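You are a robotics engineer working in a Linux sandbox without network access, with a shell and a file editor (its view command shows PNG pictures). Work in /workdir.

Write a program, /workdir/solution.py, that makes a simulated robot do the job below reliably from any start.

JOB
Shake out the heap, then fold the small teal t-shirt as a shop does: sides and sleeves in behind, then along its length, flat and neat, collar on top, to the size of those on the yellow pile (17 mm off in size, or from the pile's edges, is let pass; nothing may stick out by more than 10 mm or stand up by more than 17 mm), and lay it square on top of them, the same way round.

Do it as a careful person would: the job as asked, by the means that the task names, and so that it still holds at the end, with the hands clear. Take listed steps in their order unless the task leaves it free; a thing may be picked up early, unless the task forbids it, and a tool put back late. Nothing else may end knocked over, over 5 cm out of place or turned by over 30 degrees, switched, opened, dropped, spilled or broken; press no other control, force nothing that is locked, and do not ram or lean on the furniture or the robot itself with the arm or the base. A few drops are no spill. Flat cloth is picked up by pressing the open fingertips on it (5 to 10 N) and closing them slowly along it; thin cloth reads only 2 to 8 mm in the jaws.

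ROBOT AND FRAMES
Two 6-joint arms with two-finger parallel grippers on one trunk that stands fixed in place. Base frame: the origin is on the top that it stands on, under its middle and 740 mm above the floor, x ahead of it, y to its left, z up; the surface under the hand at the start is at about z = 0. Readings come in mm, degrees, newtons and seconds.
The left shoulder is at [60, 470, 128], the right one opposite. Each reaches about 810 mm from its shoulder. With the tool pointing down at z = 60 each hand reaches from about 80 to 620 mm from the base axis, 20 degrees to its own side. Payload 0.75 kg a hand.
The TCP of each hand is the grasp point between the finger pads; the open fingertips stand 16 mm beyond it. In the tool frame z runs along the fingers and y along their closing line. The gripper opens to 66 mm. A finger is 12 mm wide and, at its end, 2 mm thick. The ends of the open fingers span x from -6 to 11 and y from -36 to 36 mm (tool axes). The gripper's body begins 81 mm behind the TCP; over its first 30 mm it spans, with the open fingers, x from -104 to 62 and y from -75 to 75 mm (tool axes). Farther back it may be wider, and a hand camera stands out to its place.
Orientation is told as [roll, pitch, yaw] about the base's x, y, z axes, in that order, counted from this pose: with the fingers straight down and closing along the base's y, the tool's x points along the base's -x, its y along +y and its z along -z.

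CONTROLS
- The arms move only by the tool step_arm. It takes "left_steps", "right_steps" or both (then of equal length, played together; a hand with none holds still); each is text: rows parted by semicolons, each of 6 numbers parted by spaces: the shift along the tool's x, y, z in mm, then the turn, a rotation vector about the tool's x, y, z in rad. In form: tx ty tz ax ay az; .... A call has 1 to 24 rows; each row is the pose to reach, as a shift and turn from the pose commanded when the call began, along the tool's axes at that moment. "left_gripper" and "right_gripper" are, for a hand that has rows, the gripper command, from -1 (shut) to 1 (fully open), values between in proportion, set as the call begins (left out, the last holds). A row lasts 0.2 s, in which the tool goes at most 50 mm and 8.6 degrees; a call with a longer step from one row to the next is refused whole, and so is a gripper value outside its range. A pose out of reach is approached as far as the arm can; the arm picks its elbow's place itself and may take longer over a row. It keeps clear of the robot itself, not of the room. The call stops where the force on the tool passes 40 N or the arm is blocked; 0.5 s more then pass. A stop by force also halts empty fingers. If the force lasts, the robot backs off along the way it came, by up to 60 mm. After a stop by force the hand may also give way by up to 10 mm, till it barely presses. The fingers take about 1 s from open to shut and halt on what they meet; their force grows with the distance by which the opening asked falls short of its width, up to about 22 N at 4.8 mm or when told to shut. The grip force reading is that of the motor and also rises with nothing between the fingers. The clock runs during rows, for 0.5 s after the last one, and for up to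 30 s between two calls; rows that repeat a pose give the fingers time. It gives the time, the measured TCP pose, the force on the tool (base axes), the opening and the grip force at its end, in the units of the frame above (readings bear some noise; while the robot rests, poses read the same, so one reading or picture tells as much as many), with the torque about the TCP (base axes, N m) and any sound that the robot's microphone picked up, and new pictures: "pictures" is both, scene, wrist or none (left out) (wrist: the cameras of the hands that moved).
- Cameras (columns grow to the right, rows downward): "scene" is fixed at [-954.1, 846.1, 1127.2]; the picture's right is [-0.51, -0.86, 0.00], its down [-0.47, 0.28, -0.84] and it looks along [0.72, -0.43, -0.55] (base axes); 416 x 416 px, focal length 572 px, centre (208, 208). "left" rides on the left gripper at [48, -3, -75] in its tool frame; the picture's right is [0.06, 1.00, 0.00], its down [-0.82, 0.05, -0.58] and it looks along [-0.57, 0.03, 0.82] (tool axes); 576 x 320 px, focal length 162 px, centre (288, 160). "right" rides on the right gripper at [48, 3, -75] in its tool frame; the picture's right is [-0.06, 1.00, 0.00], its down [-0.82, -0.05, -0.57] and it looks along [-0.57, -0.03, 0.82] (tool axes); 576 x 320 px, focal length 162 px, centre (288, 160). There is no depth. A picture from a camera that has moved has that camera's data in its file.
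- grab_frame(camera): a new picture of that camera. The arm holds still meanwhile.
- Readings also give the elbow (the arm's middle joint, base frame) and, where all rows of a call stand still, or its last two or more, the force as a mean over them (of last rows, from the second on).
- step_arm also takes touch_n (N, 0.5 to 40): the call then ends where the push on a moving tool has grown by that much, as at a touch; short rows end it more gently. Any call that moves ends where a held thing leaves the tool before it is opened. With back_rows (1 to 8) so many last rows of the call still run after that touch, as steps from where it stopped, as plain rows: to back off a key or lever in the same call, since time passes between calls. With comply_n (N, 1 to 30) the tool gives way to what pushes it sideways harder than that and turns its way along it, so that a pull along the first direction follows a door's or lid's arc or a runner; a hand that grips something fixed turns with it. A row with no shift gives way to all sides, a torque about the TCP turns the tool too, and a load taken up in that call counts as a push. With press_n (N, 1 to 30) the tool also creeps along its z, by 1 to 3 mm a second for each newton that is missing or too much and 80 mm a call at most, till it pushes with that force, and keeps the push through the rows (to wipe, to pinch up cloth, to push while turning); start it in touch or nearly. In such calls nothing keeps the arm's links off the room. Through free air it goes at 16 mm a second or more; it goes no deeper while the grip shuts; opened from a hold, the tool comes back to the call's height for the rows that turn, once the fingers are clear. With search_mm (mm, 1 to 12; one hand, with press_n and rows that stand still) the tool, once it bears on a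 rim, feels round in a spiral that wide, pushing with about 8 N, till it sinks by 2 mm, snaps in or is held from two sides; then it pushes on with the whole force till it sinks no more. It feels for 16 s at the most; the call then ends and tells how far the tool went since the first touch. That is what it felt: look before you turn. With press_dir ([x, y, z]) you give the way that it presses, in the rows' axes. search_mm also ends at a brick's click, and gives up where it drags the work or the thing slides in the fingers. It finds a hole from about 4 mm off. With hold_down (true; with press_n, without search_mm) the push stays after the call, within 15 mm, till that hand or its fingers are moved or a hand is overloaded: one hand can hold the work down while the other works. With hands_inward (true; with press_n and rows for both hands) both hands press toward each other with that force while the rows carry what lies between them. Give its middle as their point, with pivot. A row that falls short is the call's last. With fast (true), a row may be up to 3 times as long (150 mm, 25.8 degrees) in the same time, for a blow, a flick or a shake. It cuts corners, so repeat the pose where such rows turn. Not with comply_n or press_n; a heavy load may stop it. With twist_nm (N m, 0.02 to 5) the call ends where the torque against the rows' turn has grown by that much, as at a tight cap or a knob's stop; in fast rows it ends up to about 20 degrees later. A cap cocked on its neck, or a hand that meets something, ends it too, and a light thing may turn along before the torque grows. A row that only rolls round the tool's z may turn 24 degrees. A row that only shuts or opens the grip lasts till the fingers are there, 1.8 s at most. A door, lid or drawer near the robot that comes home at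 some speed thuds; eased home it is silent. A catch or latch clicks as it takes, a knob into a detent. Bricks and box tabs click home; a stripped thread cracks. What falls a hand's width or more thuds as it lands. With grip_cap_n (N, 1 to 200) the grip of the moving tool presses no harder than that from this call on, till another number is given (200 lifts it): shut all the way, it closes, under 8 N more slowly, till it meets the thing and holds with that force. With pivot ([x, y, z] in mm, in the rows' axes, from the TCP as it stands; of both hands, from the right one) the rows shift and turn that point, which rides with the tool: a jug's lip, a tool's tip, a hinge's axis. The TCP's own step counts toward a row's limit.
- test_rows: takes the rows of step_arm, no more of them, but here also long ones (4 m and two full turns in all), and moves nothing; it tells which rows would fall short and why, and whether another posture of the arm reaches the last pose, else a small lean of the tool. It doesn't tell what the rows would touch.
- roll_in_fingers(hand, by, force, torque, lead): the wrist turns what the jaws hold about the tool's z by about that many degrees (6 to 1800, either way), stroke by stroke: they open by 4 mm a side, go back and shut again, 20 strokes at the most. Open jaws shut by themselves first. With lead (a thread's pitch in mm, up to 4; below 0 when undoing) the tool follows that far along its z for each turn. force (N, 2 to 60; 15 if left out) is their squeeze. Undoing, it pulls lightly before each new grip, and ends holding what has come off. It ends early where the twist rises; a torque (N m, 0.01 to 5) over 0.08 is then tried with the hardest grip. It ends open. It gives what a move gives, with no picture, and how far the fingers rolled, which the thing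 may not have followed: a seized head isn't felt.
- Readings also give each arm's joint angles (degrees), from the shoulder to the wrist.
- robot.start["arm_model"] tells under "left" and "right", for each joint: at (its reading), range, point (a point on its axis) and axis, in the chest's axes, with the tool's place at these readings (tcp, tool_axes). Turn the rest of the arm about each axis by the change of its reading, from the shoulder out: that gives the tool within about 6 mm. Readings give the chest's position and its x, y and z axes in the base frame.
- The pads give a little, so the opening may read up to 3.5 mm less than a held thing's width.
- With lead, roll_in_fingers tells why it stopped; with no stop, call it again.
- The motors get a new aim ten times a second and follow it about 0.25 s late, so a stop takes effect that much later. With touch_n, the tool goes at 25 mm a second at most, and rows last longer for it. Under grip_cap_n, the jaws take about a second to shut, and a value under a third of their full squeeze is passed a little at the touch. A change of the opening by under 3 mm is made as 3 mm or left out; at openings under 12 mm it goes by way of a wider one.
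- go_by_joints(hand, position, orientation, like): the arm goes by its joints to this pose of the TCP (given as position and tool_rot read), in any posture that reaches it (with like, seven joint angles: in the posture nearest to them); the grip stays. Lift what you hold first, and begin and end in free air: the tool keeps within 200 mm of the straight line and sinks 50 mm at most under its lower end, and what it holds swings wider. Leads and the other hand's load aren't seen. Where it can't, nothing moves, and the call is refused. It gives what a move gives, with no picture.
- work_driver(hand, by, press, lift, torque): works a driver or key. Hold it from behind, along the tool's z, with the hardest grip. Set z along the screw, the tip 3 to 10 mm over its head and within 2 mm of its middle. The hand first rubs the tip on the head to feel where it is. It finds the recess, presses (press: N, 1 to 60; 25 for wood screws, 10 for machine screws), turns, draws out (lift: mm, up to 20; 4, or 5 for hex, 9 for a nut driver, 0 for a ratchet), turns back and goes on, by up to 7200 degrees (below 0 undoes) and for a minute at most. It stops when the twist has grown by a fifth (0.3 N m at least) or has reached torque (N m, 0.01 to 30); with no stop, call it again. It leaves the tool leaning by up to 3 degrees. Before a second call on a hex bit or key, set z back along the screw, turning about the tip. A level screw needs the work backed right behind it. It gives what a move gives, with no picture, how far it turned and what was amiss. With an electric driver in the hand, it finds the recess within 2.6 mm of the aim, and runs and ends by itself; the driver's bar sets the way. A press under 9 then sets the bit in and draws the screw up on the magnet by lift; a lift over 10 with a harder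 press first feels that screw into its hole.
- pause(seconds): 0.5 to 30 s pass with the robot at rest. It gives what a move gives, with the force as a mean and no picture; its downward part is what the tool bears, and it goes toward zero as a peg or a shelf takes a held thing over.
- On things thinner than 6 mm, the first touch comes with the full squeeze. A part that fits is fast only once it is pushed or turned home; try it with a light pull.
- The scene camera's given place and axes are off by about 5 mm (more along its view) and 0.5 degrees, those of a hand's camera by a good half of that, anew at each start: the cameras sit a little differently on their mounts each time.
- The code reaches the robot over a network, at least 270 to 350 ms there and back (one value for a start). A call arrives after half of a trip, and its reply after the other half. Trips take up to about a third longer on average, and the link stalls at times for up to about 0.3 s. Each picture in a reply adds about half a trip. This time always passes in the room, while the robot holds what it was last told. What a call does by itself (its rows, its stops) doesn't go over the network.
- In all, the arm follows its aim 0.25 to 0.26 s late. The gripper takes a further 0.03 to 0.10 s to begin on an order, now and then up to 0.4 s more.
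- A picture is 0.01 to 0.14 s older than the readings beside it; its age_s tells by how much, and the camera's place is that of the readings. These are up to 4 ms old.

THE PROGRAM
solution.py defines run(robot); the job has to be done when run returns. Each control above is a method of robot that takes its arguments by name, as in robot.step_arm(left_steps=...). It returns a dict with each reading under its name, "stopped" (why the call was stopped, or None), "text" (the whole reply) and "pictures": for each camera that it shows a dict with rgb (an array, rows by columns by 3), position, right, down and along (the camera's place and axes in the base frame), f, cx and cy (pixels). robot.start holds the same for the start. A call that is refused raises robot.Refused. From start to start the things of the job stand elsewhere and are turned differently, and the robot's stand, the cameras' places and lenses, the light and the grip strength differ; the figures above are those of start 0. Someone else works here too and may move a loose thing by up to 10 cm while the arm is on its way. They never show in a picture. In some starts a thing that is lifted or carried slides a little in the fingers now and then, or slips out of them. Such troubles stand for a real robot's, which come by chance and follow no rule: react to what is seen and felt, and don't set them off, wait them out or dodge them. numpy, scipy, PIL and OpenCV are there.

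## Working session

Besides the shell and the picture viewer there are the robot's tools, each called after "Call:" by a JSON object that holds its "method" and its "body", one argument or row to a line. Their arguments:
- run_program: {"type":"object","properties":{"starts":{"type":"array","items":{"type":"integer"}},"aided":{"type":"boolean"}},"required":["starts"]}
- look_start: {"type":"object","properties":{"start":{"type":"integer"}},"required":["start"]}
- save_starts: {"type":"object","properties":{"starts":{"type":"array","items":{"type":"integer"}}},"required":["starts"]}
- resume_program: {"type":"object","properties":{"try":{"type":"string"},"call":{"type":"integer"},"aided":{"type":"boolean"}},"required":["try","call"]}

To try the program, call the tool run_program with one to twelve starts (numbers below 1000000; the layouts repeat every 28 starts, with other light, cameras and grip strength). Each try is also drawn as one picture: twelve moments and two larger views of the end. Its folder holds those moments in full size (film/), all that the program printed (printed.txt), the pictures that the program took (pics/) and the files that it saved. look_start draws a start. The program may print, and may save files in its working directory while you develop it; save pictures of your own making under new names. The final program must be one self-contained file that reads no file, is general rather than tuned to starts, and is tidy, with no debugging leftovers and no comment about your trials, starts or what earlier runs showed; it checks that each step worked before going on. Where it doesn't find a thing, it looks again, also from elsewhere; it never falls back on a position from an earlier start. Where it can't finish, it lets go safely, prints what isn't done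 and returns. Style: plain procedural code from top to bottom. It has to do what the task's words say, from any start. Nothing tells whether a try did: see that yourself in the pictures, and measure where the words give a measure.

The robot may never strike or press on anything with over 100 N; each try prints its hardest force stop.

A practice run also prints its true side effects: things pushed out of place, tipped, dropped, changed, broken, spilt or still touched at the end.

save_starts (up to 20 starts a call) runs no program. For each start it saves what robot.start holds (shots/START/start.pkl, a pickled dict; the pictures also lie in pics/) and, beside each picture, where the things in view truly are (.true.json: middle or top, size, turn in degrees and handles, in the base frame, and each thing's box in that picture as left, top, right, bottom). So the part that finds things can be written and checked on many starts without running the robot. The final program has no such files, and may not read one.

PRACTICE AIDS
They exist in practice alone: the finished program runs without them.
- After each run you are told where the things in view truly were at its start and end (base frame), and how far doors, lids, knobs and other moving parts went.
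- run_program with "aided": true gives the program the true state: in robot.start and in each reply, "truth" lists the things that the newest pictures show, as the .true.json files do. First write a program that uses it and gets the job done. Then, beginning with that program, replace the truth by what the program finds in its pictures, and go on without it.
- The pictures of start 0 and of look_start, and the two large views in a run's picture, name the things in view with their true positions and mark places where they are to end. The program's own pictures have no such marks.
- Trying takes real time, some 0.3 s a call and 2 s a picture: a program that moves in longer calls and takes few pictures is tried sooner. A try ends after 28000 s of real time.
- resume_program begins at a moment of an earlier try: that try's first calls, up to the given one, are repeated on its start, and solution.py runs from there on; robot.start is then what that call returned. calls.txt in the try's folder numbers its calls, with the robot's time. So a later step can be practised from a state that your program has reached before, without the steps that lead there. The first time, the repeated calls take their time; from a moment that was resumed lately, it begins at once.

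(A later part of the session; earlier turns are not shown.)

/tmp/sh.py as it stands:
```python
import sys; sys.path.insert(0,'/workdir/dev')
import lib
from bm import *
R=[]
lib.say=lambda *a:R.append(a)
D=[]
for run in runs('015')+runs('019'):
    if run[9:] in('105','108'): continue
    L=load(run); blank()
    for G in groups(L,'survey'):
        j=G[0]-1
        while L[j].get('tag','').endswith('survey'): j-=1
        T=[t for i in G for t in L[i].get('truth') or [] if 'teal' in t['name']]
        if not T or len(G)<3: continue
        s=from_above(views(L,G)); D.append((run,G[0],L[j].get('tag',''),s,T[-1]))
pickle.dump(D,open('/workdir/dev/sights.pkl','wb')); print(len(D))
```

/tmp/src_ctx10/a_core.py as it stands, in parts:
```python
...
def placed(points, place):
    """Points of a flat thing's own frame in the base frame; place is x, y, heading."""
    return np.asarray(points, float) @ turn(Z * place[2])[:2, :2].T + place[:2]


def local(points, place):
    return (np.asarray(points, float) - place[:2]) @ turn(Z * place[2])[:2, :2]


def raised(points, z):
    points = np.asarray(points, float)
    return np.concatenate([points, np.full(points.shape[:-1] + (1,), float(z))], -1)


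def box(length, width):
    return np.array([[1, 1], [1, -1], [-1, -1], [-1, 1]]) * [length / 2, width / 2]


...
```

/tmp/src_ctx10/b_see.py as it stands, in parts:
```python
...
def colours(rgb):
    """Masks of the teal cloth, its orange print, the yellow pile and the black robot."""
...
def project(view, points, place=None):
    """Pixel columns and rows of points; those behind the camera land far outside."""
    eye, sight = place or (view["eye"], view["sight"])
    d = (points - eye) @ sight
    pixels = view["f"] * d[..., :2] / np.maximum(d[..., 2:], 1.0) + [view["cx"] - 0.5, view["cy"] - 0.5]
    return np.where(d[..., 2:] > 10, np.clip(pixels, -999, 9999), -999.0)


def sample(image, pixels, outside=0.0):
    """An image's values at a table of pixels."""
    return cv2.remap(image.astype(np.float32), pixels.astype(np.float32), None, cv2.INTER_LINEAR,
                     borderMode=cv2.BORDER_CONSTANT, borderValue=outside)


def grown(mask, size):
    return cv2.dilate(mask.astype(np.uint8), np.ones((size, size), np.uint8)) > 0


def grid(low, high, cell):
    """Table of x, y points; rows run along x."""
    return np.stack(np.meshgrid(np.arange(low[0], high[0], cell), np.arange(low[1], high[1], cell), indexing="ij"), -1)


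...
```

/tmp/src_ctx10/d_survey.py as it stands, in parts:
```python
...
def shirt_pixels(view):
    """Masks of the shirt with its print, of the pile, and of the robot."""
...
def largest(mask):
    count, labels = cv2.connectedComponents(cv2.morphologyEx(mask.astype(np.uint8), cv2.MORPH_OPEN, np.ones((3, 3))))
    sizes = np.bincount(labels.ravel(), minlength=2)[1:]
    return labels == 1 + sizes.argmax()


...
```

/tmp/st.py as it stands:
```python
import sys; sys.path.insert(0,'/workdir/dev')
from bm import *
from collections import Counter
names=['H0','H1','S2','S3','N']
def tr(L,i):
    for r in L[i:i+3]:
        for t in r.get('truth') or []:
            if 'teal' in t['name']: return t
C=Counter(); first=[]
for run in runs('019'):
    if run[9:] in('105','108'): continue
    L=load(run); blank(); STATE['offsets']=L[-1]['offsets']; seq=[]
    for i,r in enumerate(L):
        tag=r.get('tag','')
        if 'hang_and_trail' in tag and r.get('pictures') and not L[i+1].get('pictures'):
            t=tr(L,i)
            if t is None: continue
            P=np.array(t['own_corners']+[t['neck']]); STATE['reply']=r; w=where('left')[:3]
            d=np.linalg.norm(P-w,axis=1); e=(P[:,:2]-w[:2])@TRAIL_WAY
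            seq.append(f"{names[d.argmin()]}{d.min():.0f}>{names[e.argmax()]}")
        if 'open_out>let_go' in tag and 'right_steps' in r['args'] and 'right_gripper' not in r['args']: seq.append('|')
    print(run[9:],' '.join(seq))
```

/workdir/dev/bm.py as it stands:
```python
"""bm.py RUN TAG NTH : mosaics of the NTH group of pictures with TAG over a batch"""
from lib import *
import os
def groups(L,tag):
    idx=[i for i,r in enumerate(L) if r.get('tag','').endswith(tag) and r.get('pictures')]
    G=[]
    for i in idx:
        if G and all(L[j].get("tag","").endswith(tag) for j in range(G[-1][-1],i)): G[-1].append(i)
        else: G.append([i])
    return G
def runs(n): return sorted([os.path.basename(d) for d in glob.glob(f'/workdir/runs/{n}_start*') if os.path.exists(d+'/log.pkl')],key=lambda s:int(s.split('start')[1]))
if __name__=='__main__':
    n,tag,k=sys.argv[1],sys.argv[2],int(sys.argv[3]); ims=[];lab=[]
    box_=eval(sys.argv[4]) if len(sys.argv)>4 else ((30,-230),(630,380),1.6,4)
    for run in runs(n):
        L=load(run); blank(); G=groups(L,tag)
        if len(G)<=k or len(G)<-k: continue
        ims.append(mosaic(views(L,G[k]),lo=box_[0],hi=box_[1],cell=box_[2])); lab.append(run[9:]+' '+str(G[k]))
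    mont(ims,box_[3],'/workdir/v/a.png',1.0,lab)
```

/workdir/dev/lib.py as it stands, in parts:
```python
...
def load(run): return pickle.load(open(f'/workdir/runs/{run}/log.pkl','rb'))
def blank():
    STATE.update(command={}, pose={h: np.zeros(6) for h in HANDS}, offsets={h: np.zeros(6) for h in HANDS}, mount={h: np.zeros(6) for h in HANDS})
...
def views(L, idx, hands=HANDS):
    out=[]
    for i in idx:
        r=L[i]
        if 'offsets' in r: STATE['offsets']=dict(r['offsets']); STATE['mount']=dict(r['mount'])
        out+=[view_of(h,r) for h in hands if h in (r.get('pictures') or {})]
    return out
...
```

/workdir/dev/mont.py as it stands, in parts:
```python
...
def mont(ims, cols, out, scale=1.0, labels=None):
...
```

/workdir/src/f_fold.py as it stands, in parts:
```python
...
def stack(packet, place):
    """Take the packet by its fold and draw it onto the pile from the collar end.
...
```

```bash
cd /workdir; cut -c1-200 runs/034_start137/trace.txt | tail -85; cat dev/sk.py
```

```text
left [85, 92, 85, 84, 84, 84, 83, 91, 85, 87, 88]
right [-94, -95, -87, -88, -88, -86, -84, -83, -82, -75, -68]
strip [376.7, 50.1, -20.0] [429.1, 175.6]
[31] retried>fold_length>pinch t=260.9 real=234 l:[232, 186, 126, 16, -9, 49] F[4, -4, 1] o49.5 g0 r:[172, 45, 127, 18, -6, 0] F[0, -3, 1] o49.5 g0 
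[32] retried>fold_length>pinch>nip t=262.8 real=238 l:[226, 186, 31, 17, -9, 49] F[1, -1, 4] o49.5 g0 r:[169, 49, 31, 18, -6, 0] F[1, 1, 3] o49.5 g0 
[33] retried>fold_length>pinch>nip t=264.3 real=247 l:[223, 184, 7, 17, -10, 49] F[1, 0, 4] o49.5 g0 r:[165, 48, 9, 18, -7, -1] F[0, -2, 14] o49.5 g0 
[34] retried>fold_length>pinch>nip t=265.7 real=259 l:[223, 185, 6, 17, -10, 49] F[-3, 7, 16] o50.2 g2 r:[165, 48, 9, 19, -7, -1] F[1, 4, 7] o49.5 g0 
[35] retried>fold_length>pinch>nip t=267.2 real=270 l:[224, 185, 6, 17, -10, 49] F[-4, 2, 1] o49.5 g0 r:[165, 48, 9, 19, -7, 0] F[0, 4, 7] o49.7 g0 
[36] retried>fold_length>pinch>nip t=268.7 real=281 l:[226, 185, 6, 16, -10, 49] F[-6, 7, 6] o49.9 g2 r:[165, 48, 9, 19, -6, 0] F[-2, 2, 9] o49.9 g1 
[37] retried>fold_length>pinch>nip t=270.1 real=290 l:[226, 185, 6, 16, -10, 49] F[-6, 8, 10] o50.4 g2 r:[166, 47, 9, 19, -6, 0] F[-4, 5, 7] o50.2 g3 
[38] retried>fold_length>pinch>nip t=272.4 real=305 l:[252, 173, 6, 17, -10, 49] F[-4, 2, 7] o2.0 g33 r:[202, 38, 9, 19, -6, 0] F[-2, 0, 9] o3.1 g33 
top held [-159.8, 0.8] 143.4 -0.3 end [189.3, 1.3]
[39] retried>fold_length t=277.5 real=338 l:[579, 52, 32, 29, -15, 62] F[-4, 3, 1] o2.0 g33 r:[530, -79, 29, 20, 12, -29] F[-8, -5, 2] o3.1 g33 
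[40] retried>fold_length>peek t=278.6 real=347 l:[579, 52, 32, 29, -15, 62] F[-5, 2, 2] o2.0 g33 r:[530, -79, 29, 20, 12, -29] F[-8, -4, 0] o3.1 g33 
      T [[564, -18, 5], [576, -20, 14], [486, -18, 9], [463, 66, 17]] neck [547.0, -5.0, 45.0] top 55.0 open 0.3
[41] retried>fold_length>let_go t=280.5 real=358 l:[580, 52, 32, 29, -15, 63] F[-4, 2, 1] o22.0 g0 r:[531, -78, 29, 21, 12, -29] F[-4, -2, 2] o22.0 g0 
[42] retried>fold_length>let_go t=282.1 real=366 l:[604, 45, 41, 35, -15, 62] F[2, -2, 2] o22.0 g0 r:[556, -88, 38, 21, 13, -30] F[-10, -6, 0] o22.0 g0 
[43] retried>fold_length>let_go t=283.6 real=374 l:[603, 44, 141, 42, -16, 59] F[0, 0, -5] o22.0 g0 r:[555, -86, 144, 25, 13, -29] F[0, 0, -4] o22.0 g0 
[44] retried>fold_length>survey t=287.8 real=379 l:[502, 217, 289, 17, 0, -28] F[-1, 0, -5] o65.3 g0 r:[505, -37, 281, 40, 0, 36] F[6, 7, 2] o65.8 g0 
      T [[564, -18, 5], [576, -21, 16], [486, -18, 9], [462, 66, 17]] neck [594.0, -24.0, 24.0] top 50.0 open 0.3
[45] retried>fold_length>survey t=290.2 real=382 l:[353, 217, 296, 0, 0, -40] F[7, -6, 4] o65.3 g0 r:[352, -36, 284, 20, 0, 54] F[2, 3, -2] o65.8 g0 
      T [[564, -18, 5], [576, -21, 16], [486, -18, 9], [462, 66, 17]] neck [594.0, -24.0, 24.0] top 50.0 open 0.3
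folded [214.6, 200.7] print 7500.0
[46] retried>stack t=292.5 real=384 l:[332, 398, 277, 0, 0, 0] F[5, -2, 3] o65.3 g0 
[47] retried>stack>look_at_pile t=295.4 real=387 r:[92, -212, 270, 0, -1, 83] F[0, 5, 3] o65.8 g0 
      T [[564, -18, 5], [576, -21, 16], [486, -18, 9], [462, 66, 17]] neck [594.0, -24.0, 24.0] top 50.0 open 0.3
[48] retried>stack>look_at_pile t=297.4 real=389 r:[192, -249, 270, 0, -1, 59] F[-1, 1, 2] o65.8 g0 
      T [[564, -18, 5], [576, -21, 16], [486, -18, 9], [462, 66, 17]] neck [594.0, -24.0, 24.0] top 50.0 open 0.3
piled [166.1, -227.3, 3.5] [214.7, 172.9] packet [496.2, 14.0, -18.9] [214.6, 200.7]
[49] retried>stack>pinch t=302.8 real=395 l:[417, 115, 129, 22, -19, 58] F[-4, 4, 0] o44.4 g0 r:[372, -18, 127, 20, -5, -15] F[-6, -6, -1] o43.8 g0 
[50] retried>stack>pinch>nip t=304.6 real=397 l:[419, 113, 38, 22, -19, 59] F[2, 0, 3] o44.4 g0 r:[373, -13, 36, 21, -5, -15] F[0, 0, 3] o43.8 g0 
[51] retried>stack>pinch>nip t=306.2 real=403 l:[417, 110, 9, 23, -19, 58] F[1, 0, 5] o44.4 g0 r:[371, -16, 9, 21, -5, -16] F[0, 1, 12] o43.8 g0 
[52] retried>stack>pinch>nip t=307.8 real=412 l:[417, 111, 8, 23, -19, 58] F[-7, 9, 12] o44.9 g2 r:[371, -16, 10, 21, -5, -16] F[-1, -1, 8] o43.8 g0 
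[53] retried>stack>pinch>nip t=309.2 real=423 l:[417, 110, 8, 23, -19, 58] F[-4, 4, 5] o44.4 g0 r:[371, -16, 10, 21, -5, -16] F[-5, -6, 7] o43.8 g0 
[54] retried>stack>pinch>nip t=310.7 real=434 l:[419, 109, 8, 23, -19, 58] F[-6, 5, 8] o44.4 g0 r:[372, -16, 9, 21, -5, -16] F[-6, -6, 8] o43.8 g0 
[55] retried>stack>pinch>nip t=313.0 real=452 l:[438, 100, 11, 23, -19, 58] F[-5, 3, 9] o4.0 g33 r:[397, -24, 11, 21, -5, -16] F[-5, -5, 8] o5.3 g33 
held [-82.1, -3.1] 130.5 0.4
[56] retried>stack t=321.1 real=516 l:[296, -155, 123, 35, 0, 14] F[-4, 10, -2] o3.7 g33 r:[308, -282, 122, 9, 14, -56] F[6, 3, -1] o5.1 g33 
[57] retried>stack>peek t=322.1 real=522 l:[296, -155, 123, 35, 0, 14] F[-4, 12, -2] o3.7 g32 r:[308, -282, 121, 9, 14, -55] F[5, 2, 0] o5.1 g33 
      T [[396, -199, 5], [408, -196, 8], [339, -242, 26], [300, -179, 69]] neck [430.0, -186.0, 5.0] top 136.0 open 0.2
[58] retried>stack t=326.8 real=555 l:[81, -172, 75, 48, -14, -2] F[0, 0, 2] o3.7 g33 r:[86, -298, 71, -8, 22, -14] F[3, 3, 2] o4.8 g33 
[59] retried>stack>settle t=328.1 real=565 l:[73, -171, 74, 48, -14, -3] F[1, -2, 1] o3.7 g33 r:[81, -303, 75, -10, 23, -13] F[-1, -4, -2] o4.8 g33 
[60] retried>stack>settle t=329.3 real=574 l:[72, -170, 73, 48, -14, -3] F[0, -5, -1] o3.7 g33 r:[81, -301, 77, -10, 23, -13] F[-1, -3, -2] o4.8 g33 
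[61] retried>stack>peek t=330.4 real=584 l:[72, -170, 73, 48, -14, -3] F[1, -5, 0] o3.7 g33 r:[81, -301, 77, -10, 23, -14] F[-2, -3, -2] o4.8 g33 
      T [[247, -245, 57], [257, -250, 62], [166, -273, 58], [117, -203, 62]] neck [269.0, -242.0, 62.0] top 91.0 open 0.2
[62] retried>stack>let_go t=333.5 real=606 l:[69, -170, 73, 48, -14, -3] F[1, -5, -1] o21.6 g0 r:[81, -300, 78, -10, 23, -13] F[0, -2, -3] o21.8 g0 
[63] retried>stack>let_go t=334.8 real=614 l:[55, -168, 69, 47, -14, -4] F[0, 1, -3] o21.8 g0 r:[63, -303, 86, -13, 24, -9] F[-2, -5, -2] o21.8 g0 
[64] retried>stack>let_go t=336.9 real=624 l:[144, -155, 193, 34, -1, 4] F[-1, 11, -3] o21.8 g0 r:[152, -301, 190, -19, 8, -32] F[-2, -3, -1] o21.8 g0 
[65] retried>stack t=341.1 real=627 l:[335, 397, 274, 0, 0, 0] F[4, -2, 2] o21.8 g0 
[66] finish>look_at_pile t=345.2 real=631 r:[94, -203, 267, 0, -1, 82] F[0, -4, -3] o66.0 g0 
      T [[247, -244, 57], [256, -250, 62], [166, -273, 58], [116, -203, 62]] neck [267.0, -240.0, 63.0] top 90.0 open 0.3
[67] finish>look_at_pile t=347.2 real=634 r:[192, -237, 267, 0, 0, 60] F[-3, -3, -2] o66.0 g0 
      T [[247, -244, 57], [256, -250, 62], [166, -273, 58], [116, -203, 62]] neck [267.0, -240.0, 63.0] top 90.0 open 0.3
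laid [-9.7, -9.8] -4.2 [207.7, 196.7]
[68] finish>close_ups t=349.3 real=636 r:[108, -193, 211, 1, -1, 80] F[1, 0, 3] o66.0 g0 
      T [[247, -244, 57], [256, -250, 62], [166, -273, 58], [116, -203, 62]] neck [267.0, -240.0, 63.0] top 90.0 open 0.3
[69] finish>close_ups t=351.6 real=639 r:[255, -227, 207, 0, 0, 51] F[-3, -4, -2] o66.0 g0 
      T [[247, -244, 57], [256, -250, 62], [166, -273, 58], [116, -203, 62]] neck [267.0, -240.0, 63.0] top 90.0 open 0.3
[70] finish>pat t=355.3 real=643 r:[82, -173, 122, 0, -1, -3] F[1, 0, 3] o36.1 g0 
[71] finish>pat t=356.8 real=646 r:[81, -173, 82, 0, -1, -3] F[0, 0, 2] o36.1 g0 
[72] finish>pat t=358.8 real=654 r:[81, -172, 65, 1, -1, -3] F[1, 0, 4] o36.1 g0 
[73] finish>pat t=360.1 real=661 r:[81, -178, 118, -1, -1, -4] F[0, 1, -4] o36.1 g0 
[74] finish>pat t=361.6 real=662 r:[79, -295, 122, -20, -1, -5] F[0, 4, -1] o36.1 g0 
[75] finish>pat t=362.9 real=664 r:[79, -296, 87, -20, -1, -5] F[0, 0, 2] o36.1 g0 
[76] finish>pat t=365.0 real=671 r:[79, -301, 73, -20, -1, -5] F[0, 0, 3] o36.1 g0 
[77] finish>pat t=366.2 real=678 r:[79, -299, 121, -21, -1, -5] F[0, 1, -4] o36.1 g0 
[78] finish>pat t=367.7 real=679 r:[147, -240, 122, -1, -1, -20] F[0, 1, -3] o36.1 g0 
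[79] finish>pat t=369.3 real=681 r:[150, -234, 89, 1, 0, -20] F[-1, 0, 4] o36.1 g0 
[80] finish>pat t=371.3 real=688 r:[150, -234, 72, 1, 0, -21] F[-1, 0, 3] o36.1 g0 
[81] finish>pat t=372.6 real=694 r:[148, -238, 119, 0, -1, -20] F[0, 0, -3] o36.1 g0 
[82] finish>look_at_pile t=376.3 real=698 r:[92, -202, 273, 0, -1, 83] F[0, -5, -4] o66.0 g0 
      T [[246, -244, 57], [256, -250, 62], [166, -273, 58], [116, -203, 61]] neck [267.0, -240.0, 63.0] top 90.0 open 0.3
[83] finish>look_at_pile t=378.4 real=700 r:[191, -236, 272, 0, 0, 61] F[-2, -2, -4] o66.0 g0 
      T [[246, -244, 57], [256, -250, 62], [166, -273, 58], [116, -203, 61]] neck [267.0, -240.0, 63.0] top 90.0 open 0.3
patted [-10.7, -10.8] -3.9 [209.4, 195.2]
[84] finish t=380.6 real=702 l:[333, 399, 275, 0, 0, 0] F[0, 0, 0] o21.8 g0 r:[329, -297, 280, 0, 0, 1] F[-4, -2, -4] o66.0 g0 
Traceback (most recent call last):
  File "solution.py", line 1488, in run
    main(Spy(robot))
    ~~~~^^^^^^^^^^^^
  File "solution.py", line 1428, in run
    stereo_views()
    ^^^^^^^^^^^^
NameError: name 'stereo_views' is not defined

"""sk.py RUNDIR: packet mosaic, scene pictures while stacking, pile views"""
from bm import *
run=sys.argv[1]; L=load(run); blank(); ims=[];lab=[]
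def fit(im): 
    s=min(400/im.shape[1],380/im.shape[0]); im=cv2.resize(im,None,fx=s,fy=s,interpolation=cv2.INTER_CUBIC)
    return cv2.copyMakeBorder(im,0,380-im.shape[0],0,400-im.shape[1],cv2.BORDER_CONSTANT)
G=[g for g in groups(L,'survey') if 'length' in L[g[0]]['tag']]
if G: ims.append(fit(mosaic(views(L,G[-1]),14,(300,-130),(620,190),0.8))); lab.append('packet')
def crop(p,R0=45):
    im=np.clip(bgr(p)*1.4,0,255).astype(np.uint8); t=grown(colours(p['rgb'])['teal'],9); r,k=np.nonzero(largest(t))
    cy,cx=(r.min()+r.max())/2,(k.min()+k.max())/2; R=max(R0,max(np.ptp(r),np.ptp(k))*0.6)
    return cv2.warpAffine(im,np.float32([[200/R,0,200-200/R*cx],[0,200/R,190-200/R*cy]]),(400,380),flags=cv2.INTER_CUBIC)
for i,r in enumerate(L):
    if i and 'scene' in (r.get('pictures') or {}): ims.append(crop(r['pictures']['scene'])); lab.append('%d'%i)
for i,r in enumerate(L):
    if r.get('tag','').endswith('stereo_views') and 'right' in (r.get('pictures') or {}): ims.append(crop(r['pictures']['right'])); lab.append('%d'%i)
mont(ims,4,'/workdir/v/a.png',1.0,lab)
```

View /workdir/runs/034_start137/film.png

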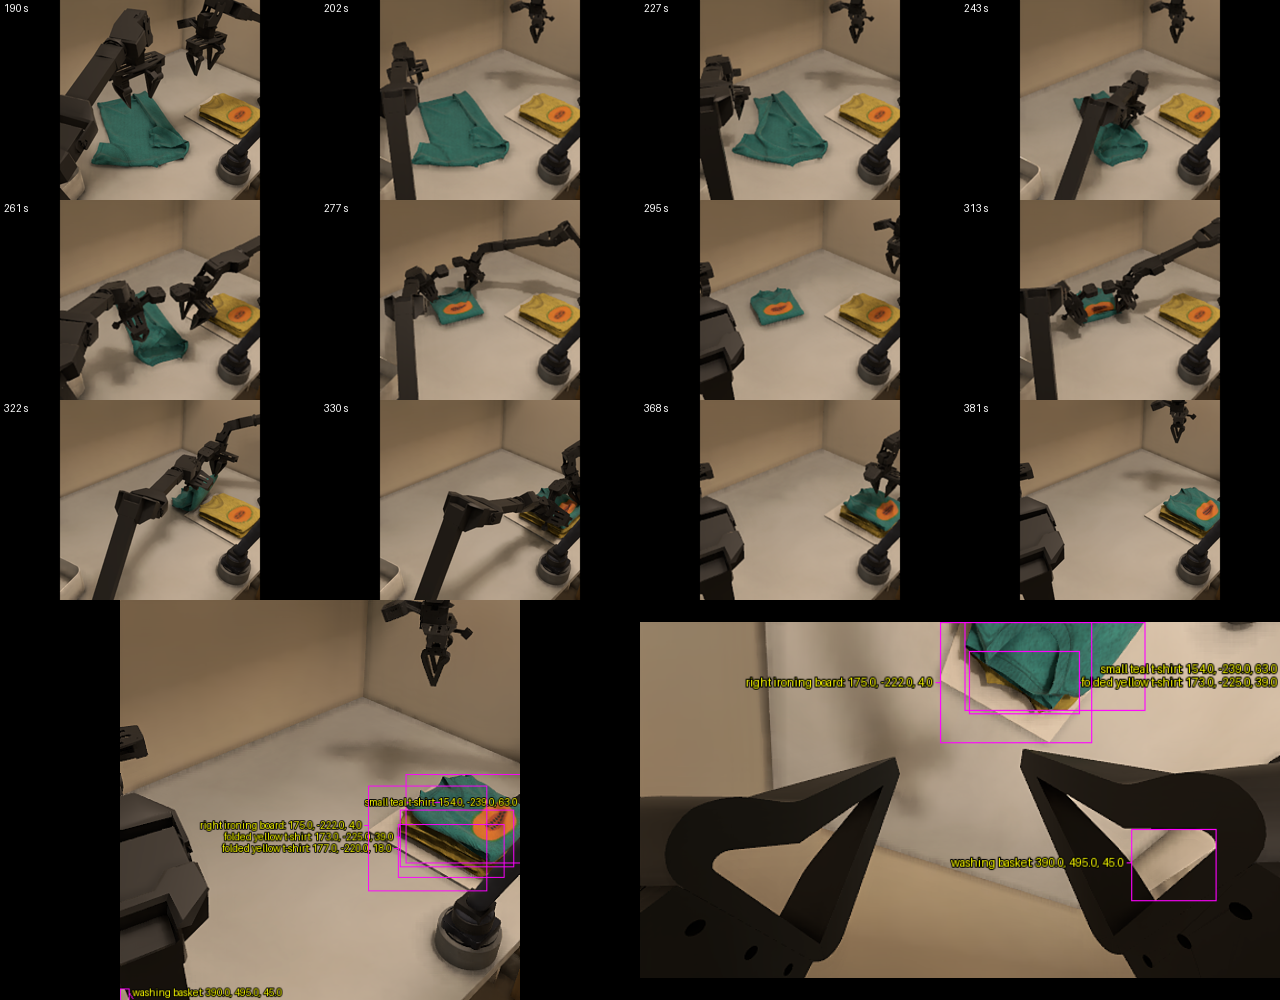

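```bash
cd /workdir/dev; cat > pk.py <<'E'
"""pk.py RUN[,RUN]: packet on the table, pile before, pile after (ortho), close-ups"""
from st import *
ims=[];lab=[]
def ortho(V,place,z,cell=0.7,R=150):
    P=grid((-R,-R),(R,R),cell); X3=raised(placed(P,place),z); acc=0; W=0
    for v in V:
        px=project(v,X3); im=np.stack([sample(v['rgb'][...,k],px) for k in(2,1,0)],-1)
        d=X3-v['eye']; dist=np.linalg.norm(d,axis=-1)
        w=(sample(~shirt_pixels(v)[2],px)>.99)*((-d[...,2]/dist)**2/dist*300)**8
        acc=acc+im*w[...,None]; W=W+w
    im=np.ascontiguousarray(np.clip(acc/(W[...,None]+1e-20)*1.5,0,255).astype(np.uint8)[::-1,::-1])
    to=lambda p:(int((P[0,-1,1]-p[1])/cell),int((P[-1,0,0]-p[0])/cell))
    return im,to
def truebox(im,to,place,r,col=(255,0,255)):
    for t in r.get('truth') or []:
        if 'yellow' in t['name'] and t['centre'][2]>30:
            B=local(placed(box(229,189),np.r_[t['centre'][:2],t.get('turn',t.get('yaw',0))+90]),place)
            cv2.polylines(im,[np.array([to(p) for p in B])],True,col,1)
def crop(p,S=428):
    im=np.clip(bgr(p)*1.4,0,255).astype(np.uint8); t=grown(colours(p['rgb'])['teal'],9); r,k=np.nonzero(largest(t))
    cy,cx=(r.min()+r.max())/2,(k.min()+k.max())/2; R=max(45,max(np.ptp(r),np.ptp(k))*0.6); h=S/2
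    return cv2.warpAffine(im,np.float32([[h/R,0,h-h/R*cx],[0,h/R,h-h/R*cy]]),(S+1,S+1),flags=cv2.INTER_CUBIC)
if __name__=='__main__':
  for run in sys.argv[1].split(','):
    L=load(run); blank(); T=open(f'../runs/{run}/trace.txt').read().split('\n')
    l=[x for x in T if x.startswith('piled')][-1]
    import re
    a=[np.array(eval(x)) for x in re.findall(r'\[[^\]]*\]',l)]; pile,packet=a[0],a[2]
    G=[g for g in groups(L,'survey') if 'length' in L[g[0]]['tag']]
    ims.append(ortho(views(L,G[-1]),packet,14)[0]); lab.append(run[9:]+' packet')
    G=groups(L,'look_at_pile')
    for g,z in ((G[0],42),(G[-1],66)):
        im,to=ortho(views(L,g),pile,z); truebox(im,to,pile,L[g[-1]]); ims.append(im); lab.append('z%d'%z)
    C=[r for r in L if r.get('tag','').endswith('close_ups') and r.get('pictures')]
    for r in C[-2:]: ims.append(crop(r['pictures']['right'])); lab.append('')
  mont(ims,5,'/workdir/v/a.png',1.0,lab)
E
python - <<'E'
import pickle
L=pickle.load(open('/workdir/runs/034_start137/log.pkl','rb'))
for t in L[-2]['truth']: print(t)
E
python pk.py 034_start137
```

```text
{'name': 'small teal t-shirt', 'centre': [154.0, -239.0, 63.0], 'corners': [[61.0, -326.0, 65.0], [268.0, -316.0, 53.0], [268.0, -163.0, 56.0], [59.0, -147.0, 56.0]], 'top_z': 90.0, 'own_corners': [[246.0, -244.0, 57.0], [256.0, -250.0, 62.0], [166.0, -273.0, 58.0], [116.0, -203.0, 61.0]], 'lies_open': 0.27, 'neck': [267.0, -240.0, 63.0]}
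{'name': 'folded yellow t-shirt', 'centre': [173.0, -225.0, 39.0], 'size': [189.0, 229.0, 21.0], 'yaw': -86.0, 'tilt': 0, 'foot_top_z': [29.0, 50.0]}
{'name': 'folded yellow t-shirt', 'centre': [177.0, -220.0, 18.0], 'size': [189.0, 229.0, 21.0], 'yaw': -89.0, 'tilt': 0, 'foot_top_z': [6.0, 30.0]}
{'name': 'right ironing board', 'centre': [175.0, -222.0, 4.0], 'size': [240.0, 280.0, 8.0], 'yaw': -87.0, 'tilt': 0, 'foot_top_z': [0.0, 8.0]}
{'name': 'washing basket', 'centre': [390.0, 495.0, 45.0], 'size': [300.0, 146.0, 90.0], 'yaw': -162.0, 'tilt': 0, 'foot_top_z': [0.0, 90.0]}
```

View /workdir/v/a.png

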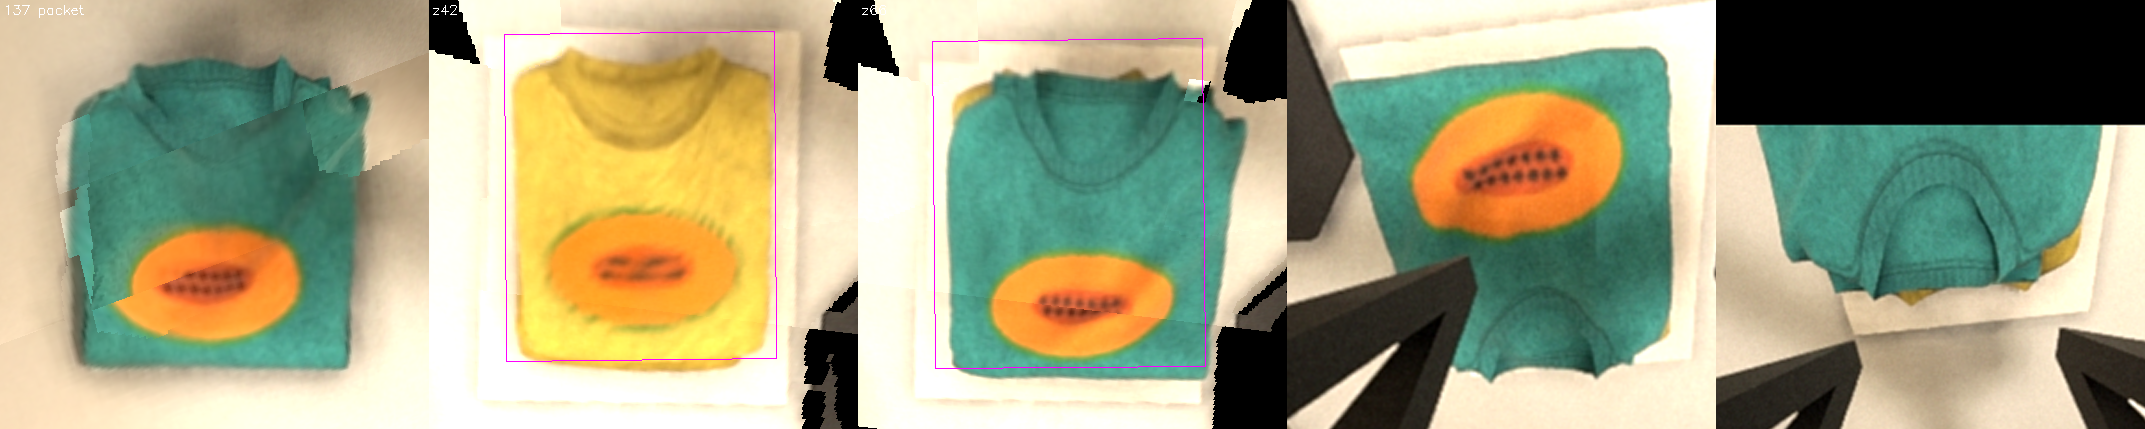

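```bash
cd /workdir/dev; cat > /tmp/z.py <<'E'
from pk import *
from PIL import Image
L=load('034_start137'); ims=[];lab=[]
for i,h in ((40,'scene'),(40,'right'),(40,'left'),(44,'right'),(45,'right'),(45,'left'),(66,'right'),(67,'right')):
    ims.append(crop(L[i]['pictures'][h],480)); lab.append(f'{i}{h}')
import glob
F=sorted(glob.glob('/workdir/runs/034_start137/film/*'))
print(F)
for f in (F[6],F[-1] if 'scene' in F[-1] else F[11]):
    ims.append(crop({'rgb':np.array(Image.open(f).convert('RGB'))},480)); lab.append(f[-12:])
mont(ims,4,'/workdir/v/a.png',1.0,lab)
for i in (30,40,44): print([t for t in L[i]['truth'] if 'teal' in t['name']])
E
PYTHONPATH=. python /tmp/z.py
```

```text
Traceback (most recent call last):
  File "/tmp/z.py", line 1, in <module>
    from pk import *
  File "/workdir/dev/pk.py", line 2, in <module>
    from st import *
  File "/tmp/st.py", line 2, in <module>
    from bm import *
  File "/workdir/dev/bm.py", line 2, in <module>
    from lib import *
  File "/workdir/dev/lib.py", line 1, in <module>
    import sys, glob, pickle, time, numpy as np, cv2
ModuleNotFoundError: No module named 'cv2'
```

View /workdir/v/a.png

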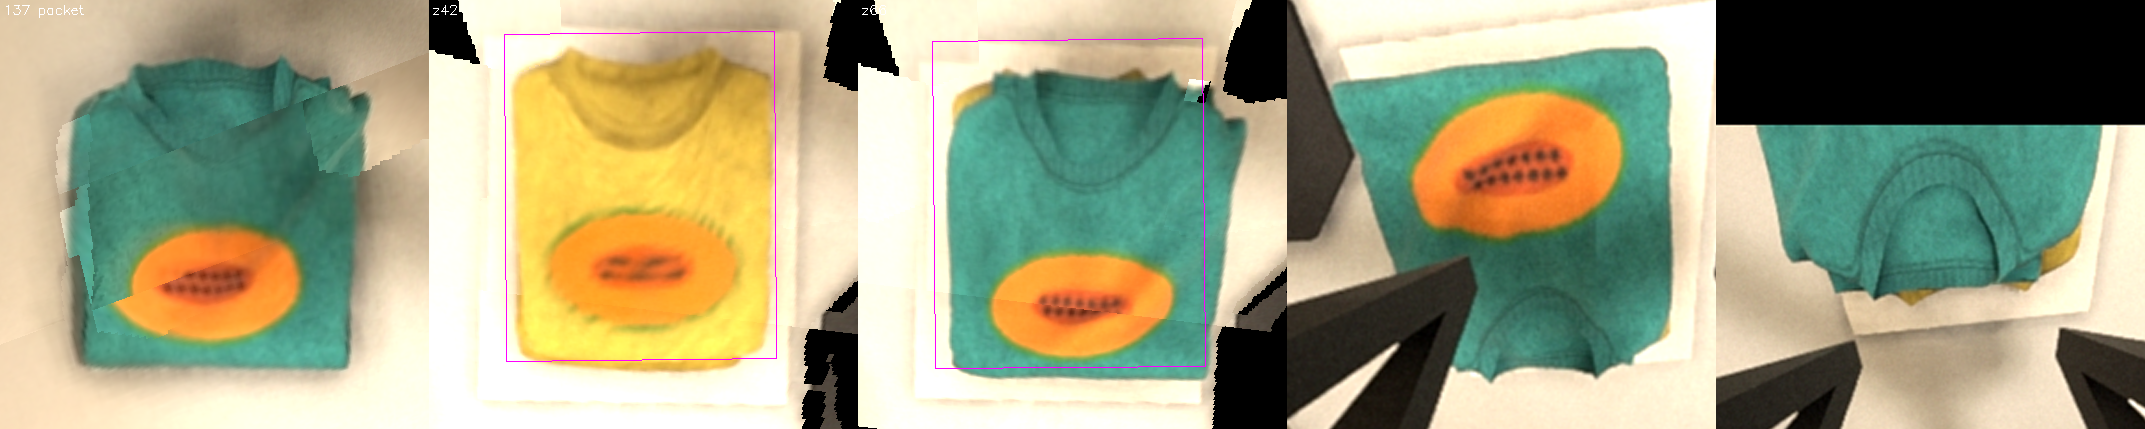

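```bash
cd /workdir/dev; cp /tmp/z.py z1.py; python z1.py
```

```text
['/workdir/runs/034_start137/film/00_190s.png', '/workdir/runs/034_start137/film/01_202s.png', '/workdir/runs/034_start137/film/02_227s.png', '/workdir/runs/034_start137/film/03_243s.png', '/workdir/runs/034_start137/film/04_261s.png', '/workdir/runs/034_start137/film/05_277s.png', '/workdir/runs/034_start137/film/06_295s.png', '/workdir/runs/034_start137/film/07_313s.png', '/workdir/runs/034_start137/film/08_322s.png', '/workdir/runs/034_start137/film/09_330s.png', '/workdir/runs/034_start137/film/10_368s.png', '/workdir/runs/034_start137/film/11_381s.png']
[{'name': 'small teal t-shirt', 'centre': [366.0, 59.0, 9.0], 'corners': [[562.0, -86.0, 2.0], [607.0, 58.0, 9.0], [196.0, 180.0, 2.0], [164.0, 43.0, 12.0]], 'top_z': 38.0, 'own_corners': [[556.0, -16.0, 6.0], [569.0, -18.0, 20.0], [266.0, 118.0, 10.0], [295.0, 59.0, 23.0]], 'lies_open': 0.5, 'neck': [181.0, 126.0, 2.0]}]
[{'name': 'small teal t-shirt', 'centre': [489.0, 17.0, 16.0], 'corners': [[566.0, -90.0, 12.0], [614.0, 59.0, 2.0], [436.0, 136.0, 13.0], [369.0, -37.0, 16.0]], 'top_z': 55.0, 'own_corners': [[564.0, -18.0, 5.0], [576.0, -20.0, 14.0], [486.0, -18.0, 9.0], [463.0, 66.0, 17.0]], 'lies_open': 0.26, 'neck': [547.0, -5.0, 45.0]}]
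[{'name': 'small teal t-shirt', 'centre': [488.0, 17.0, 15.0], 'corners': [[544.0, -105.0, 20.0], [614.0, 58.0, 2.0], [435.0, 136.0, 11.0], [367.0, -36.0, 13.0]], 'top_z': 50.0, 'own_corners': [[564.0, -18.0, 5.0], [576.0, -21.0, 16.0], [486.0, -18.0, 9.0], [462.0, 66.0, 17.0]], 'lies_open': 0.27, 'neck': [594.0, -24.0, 24.0]}]
```

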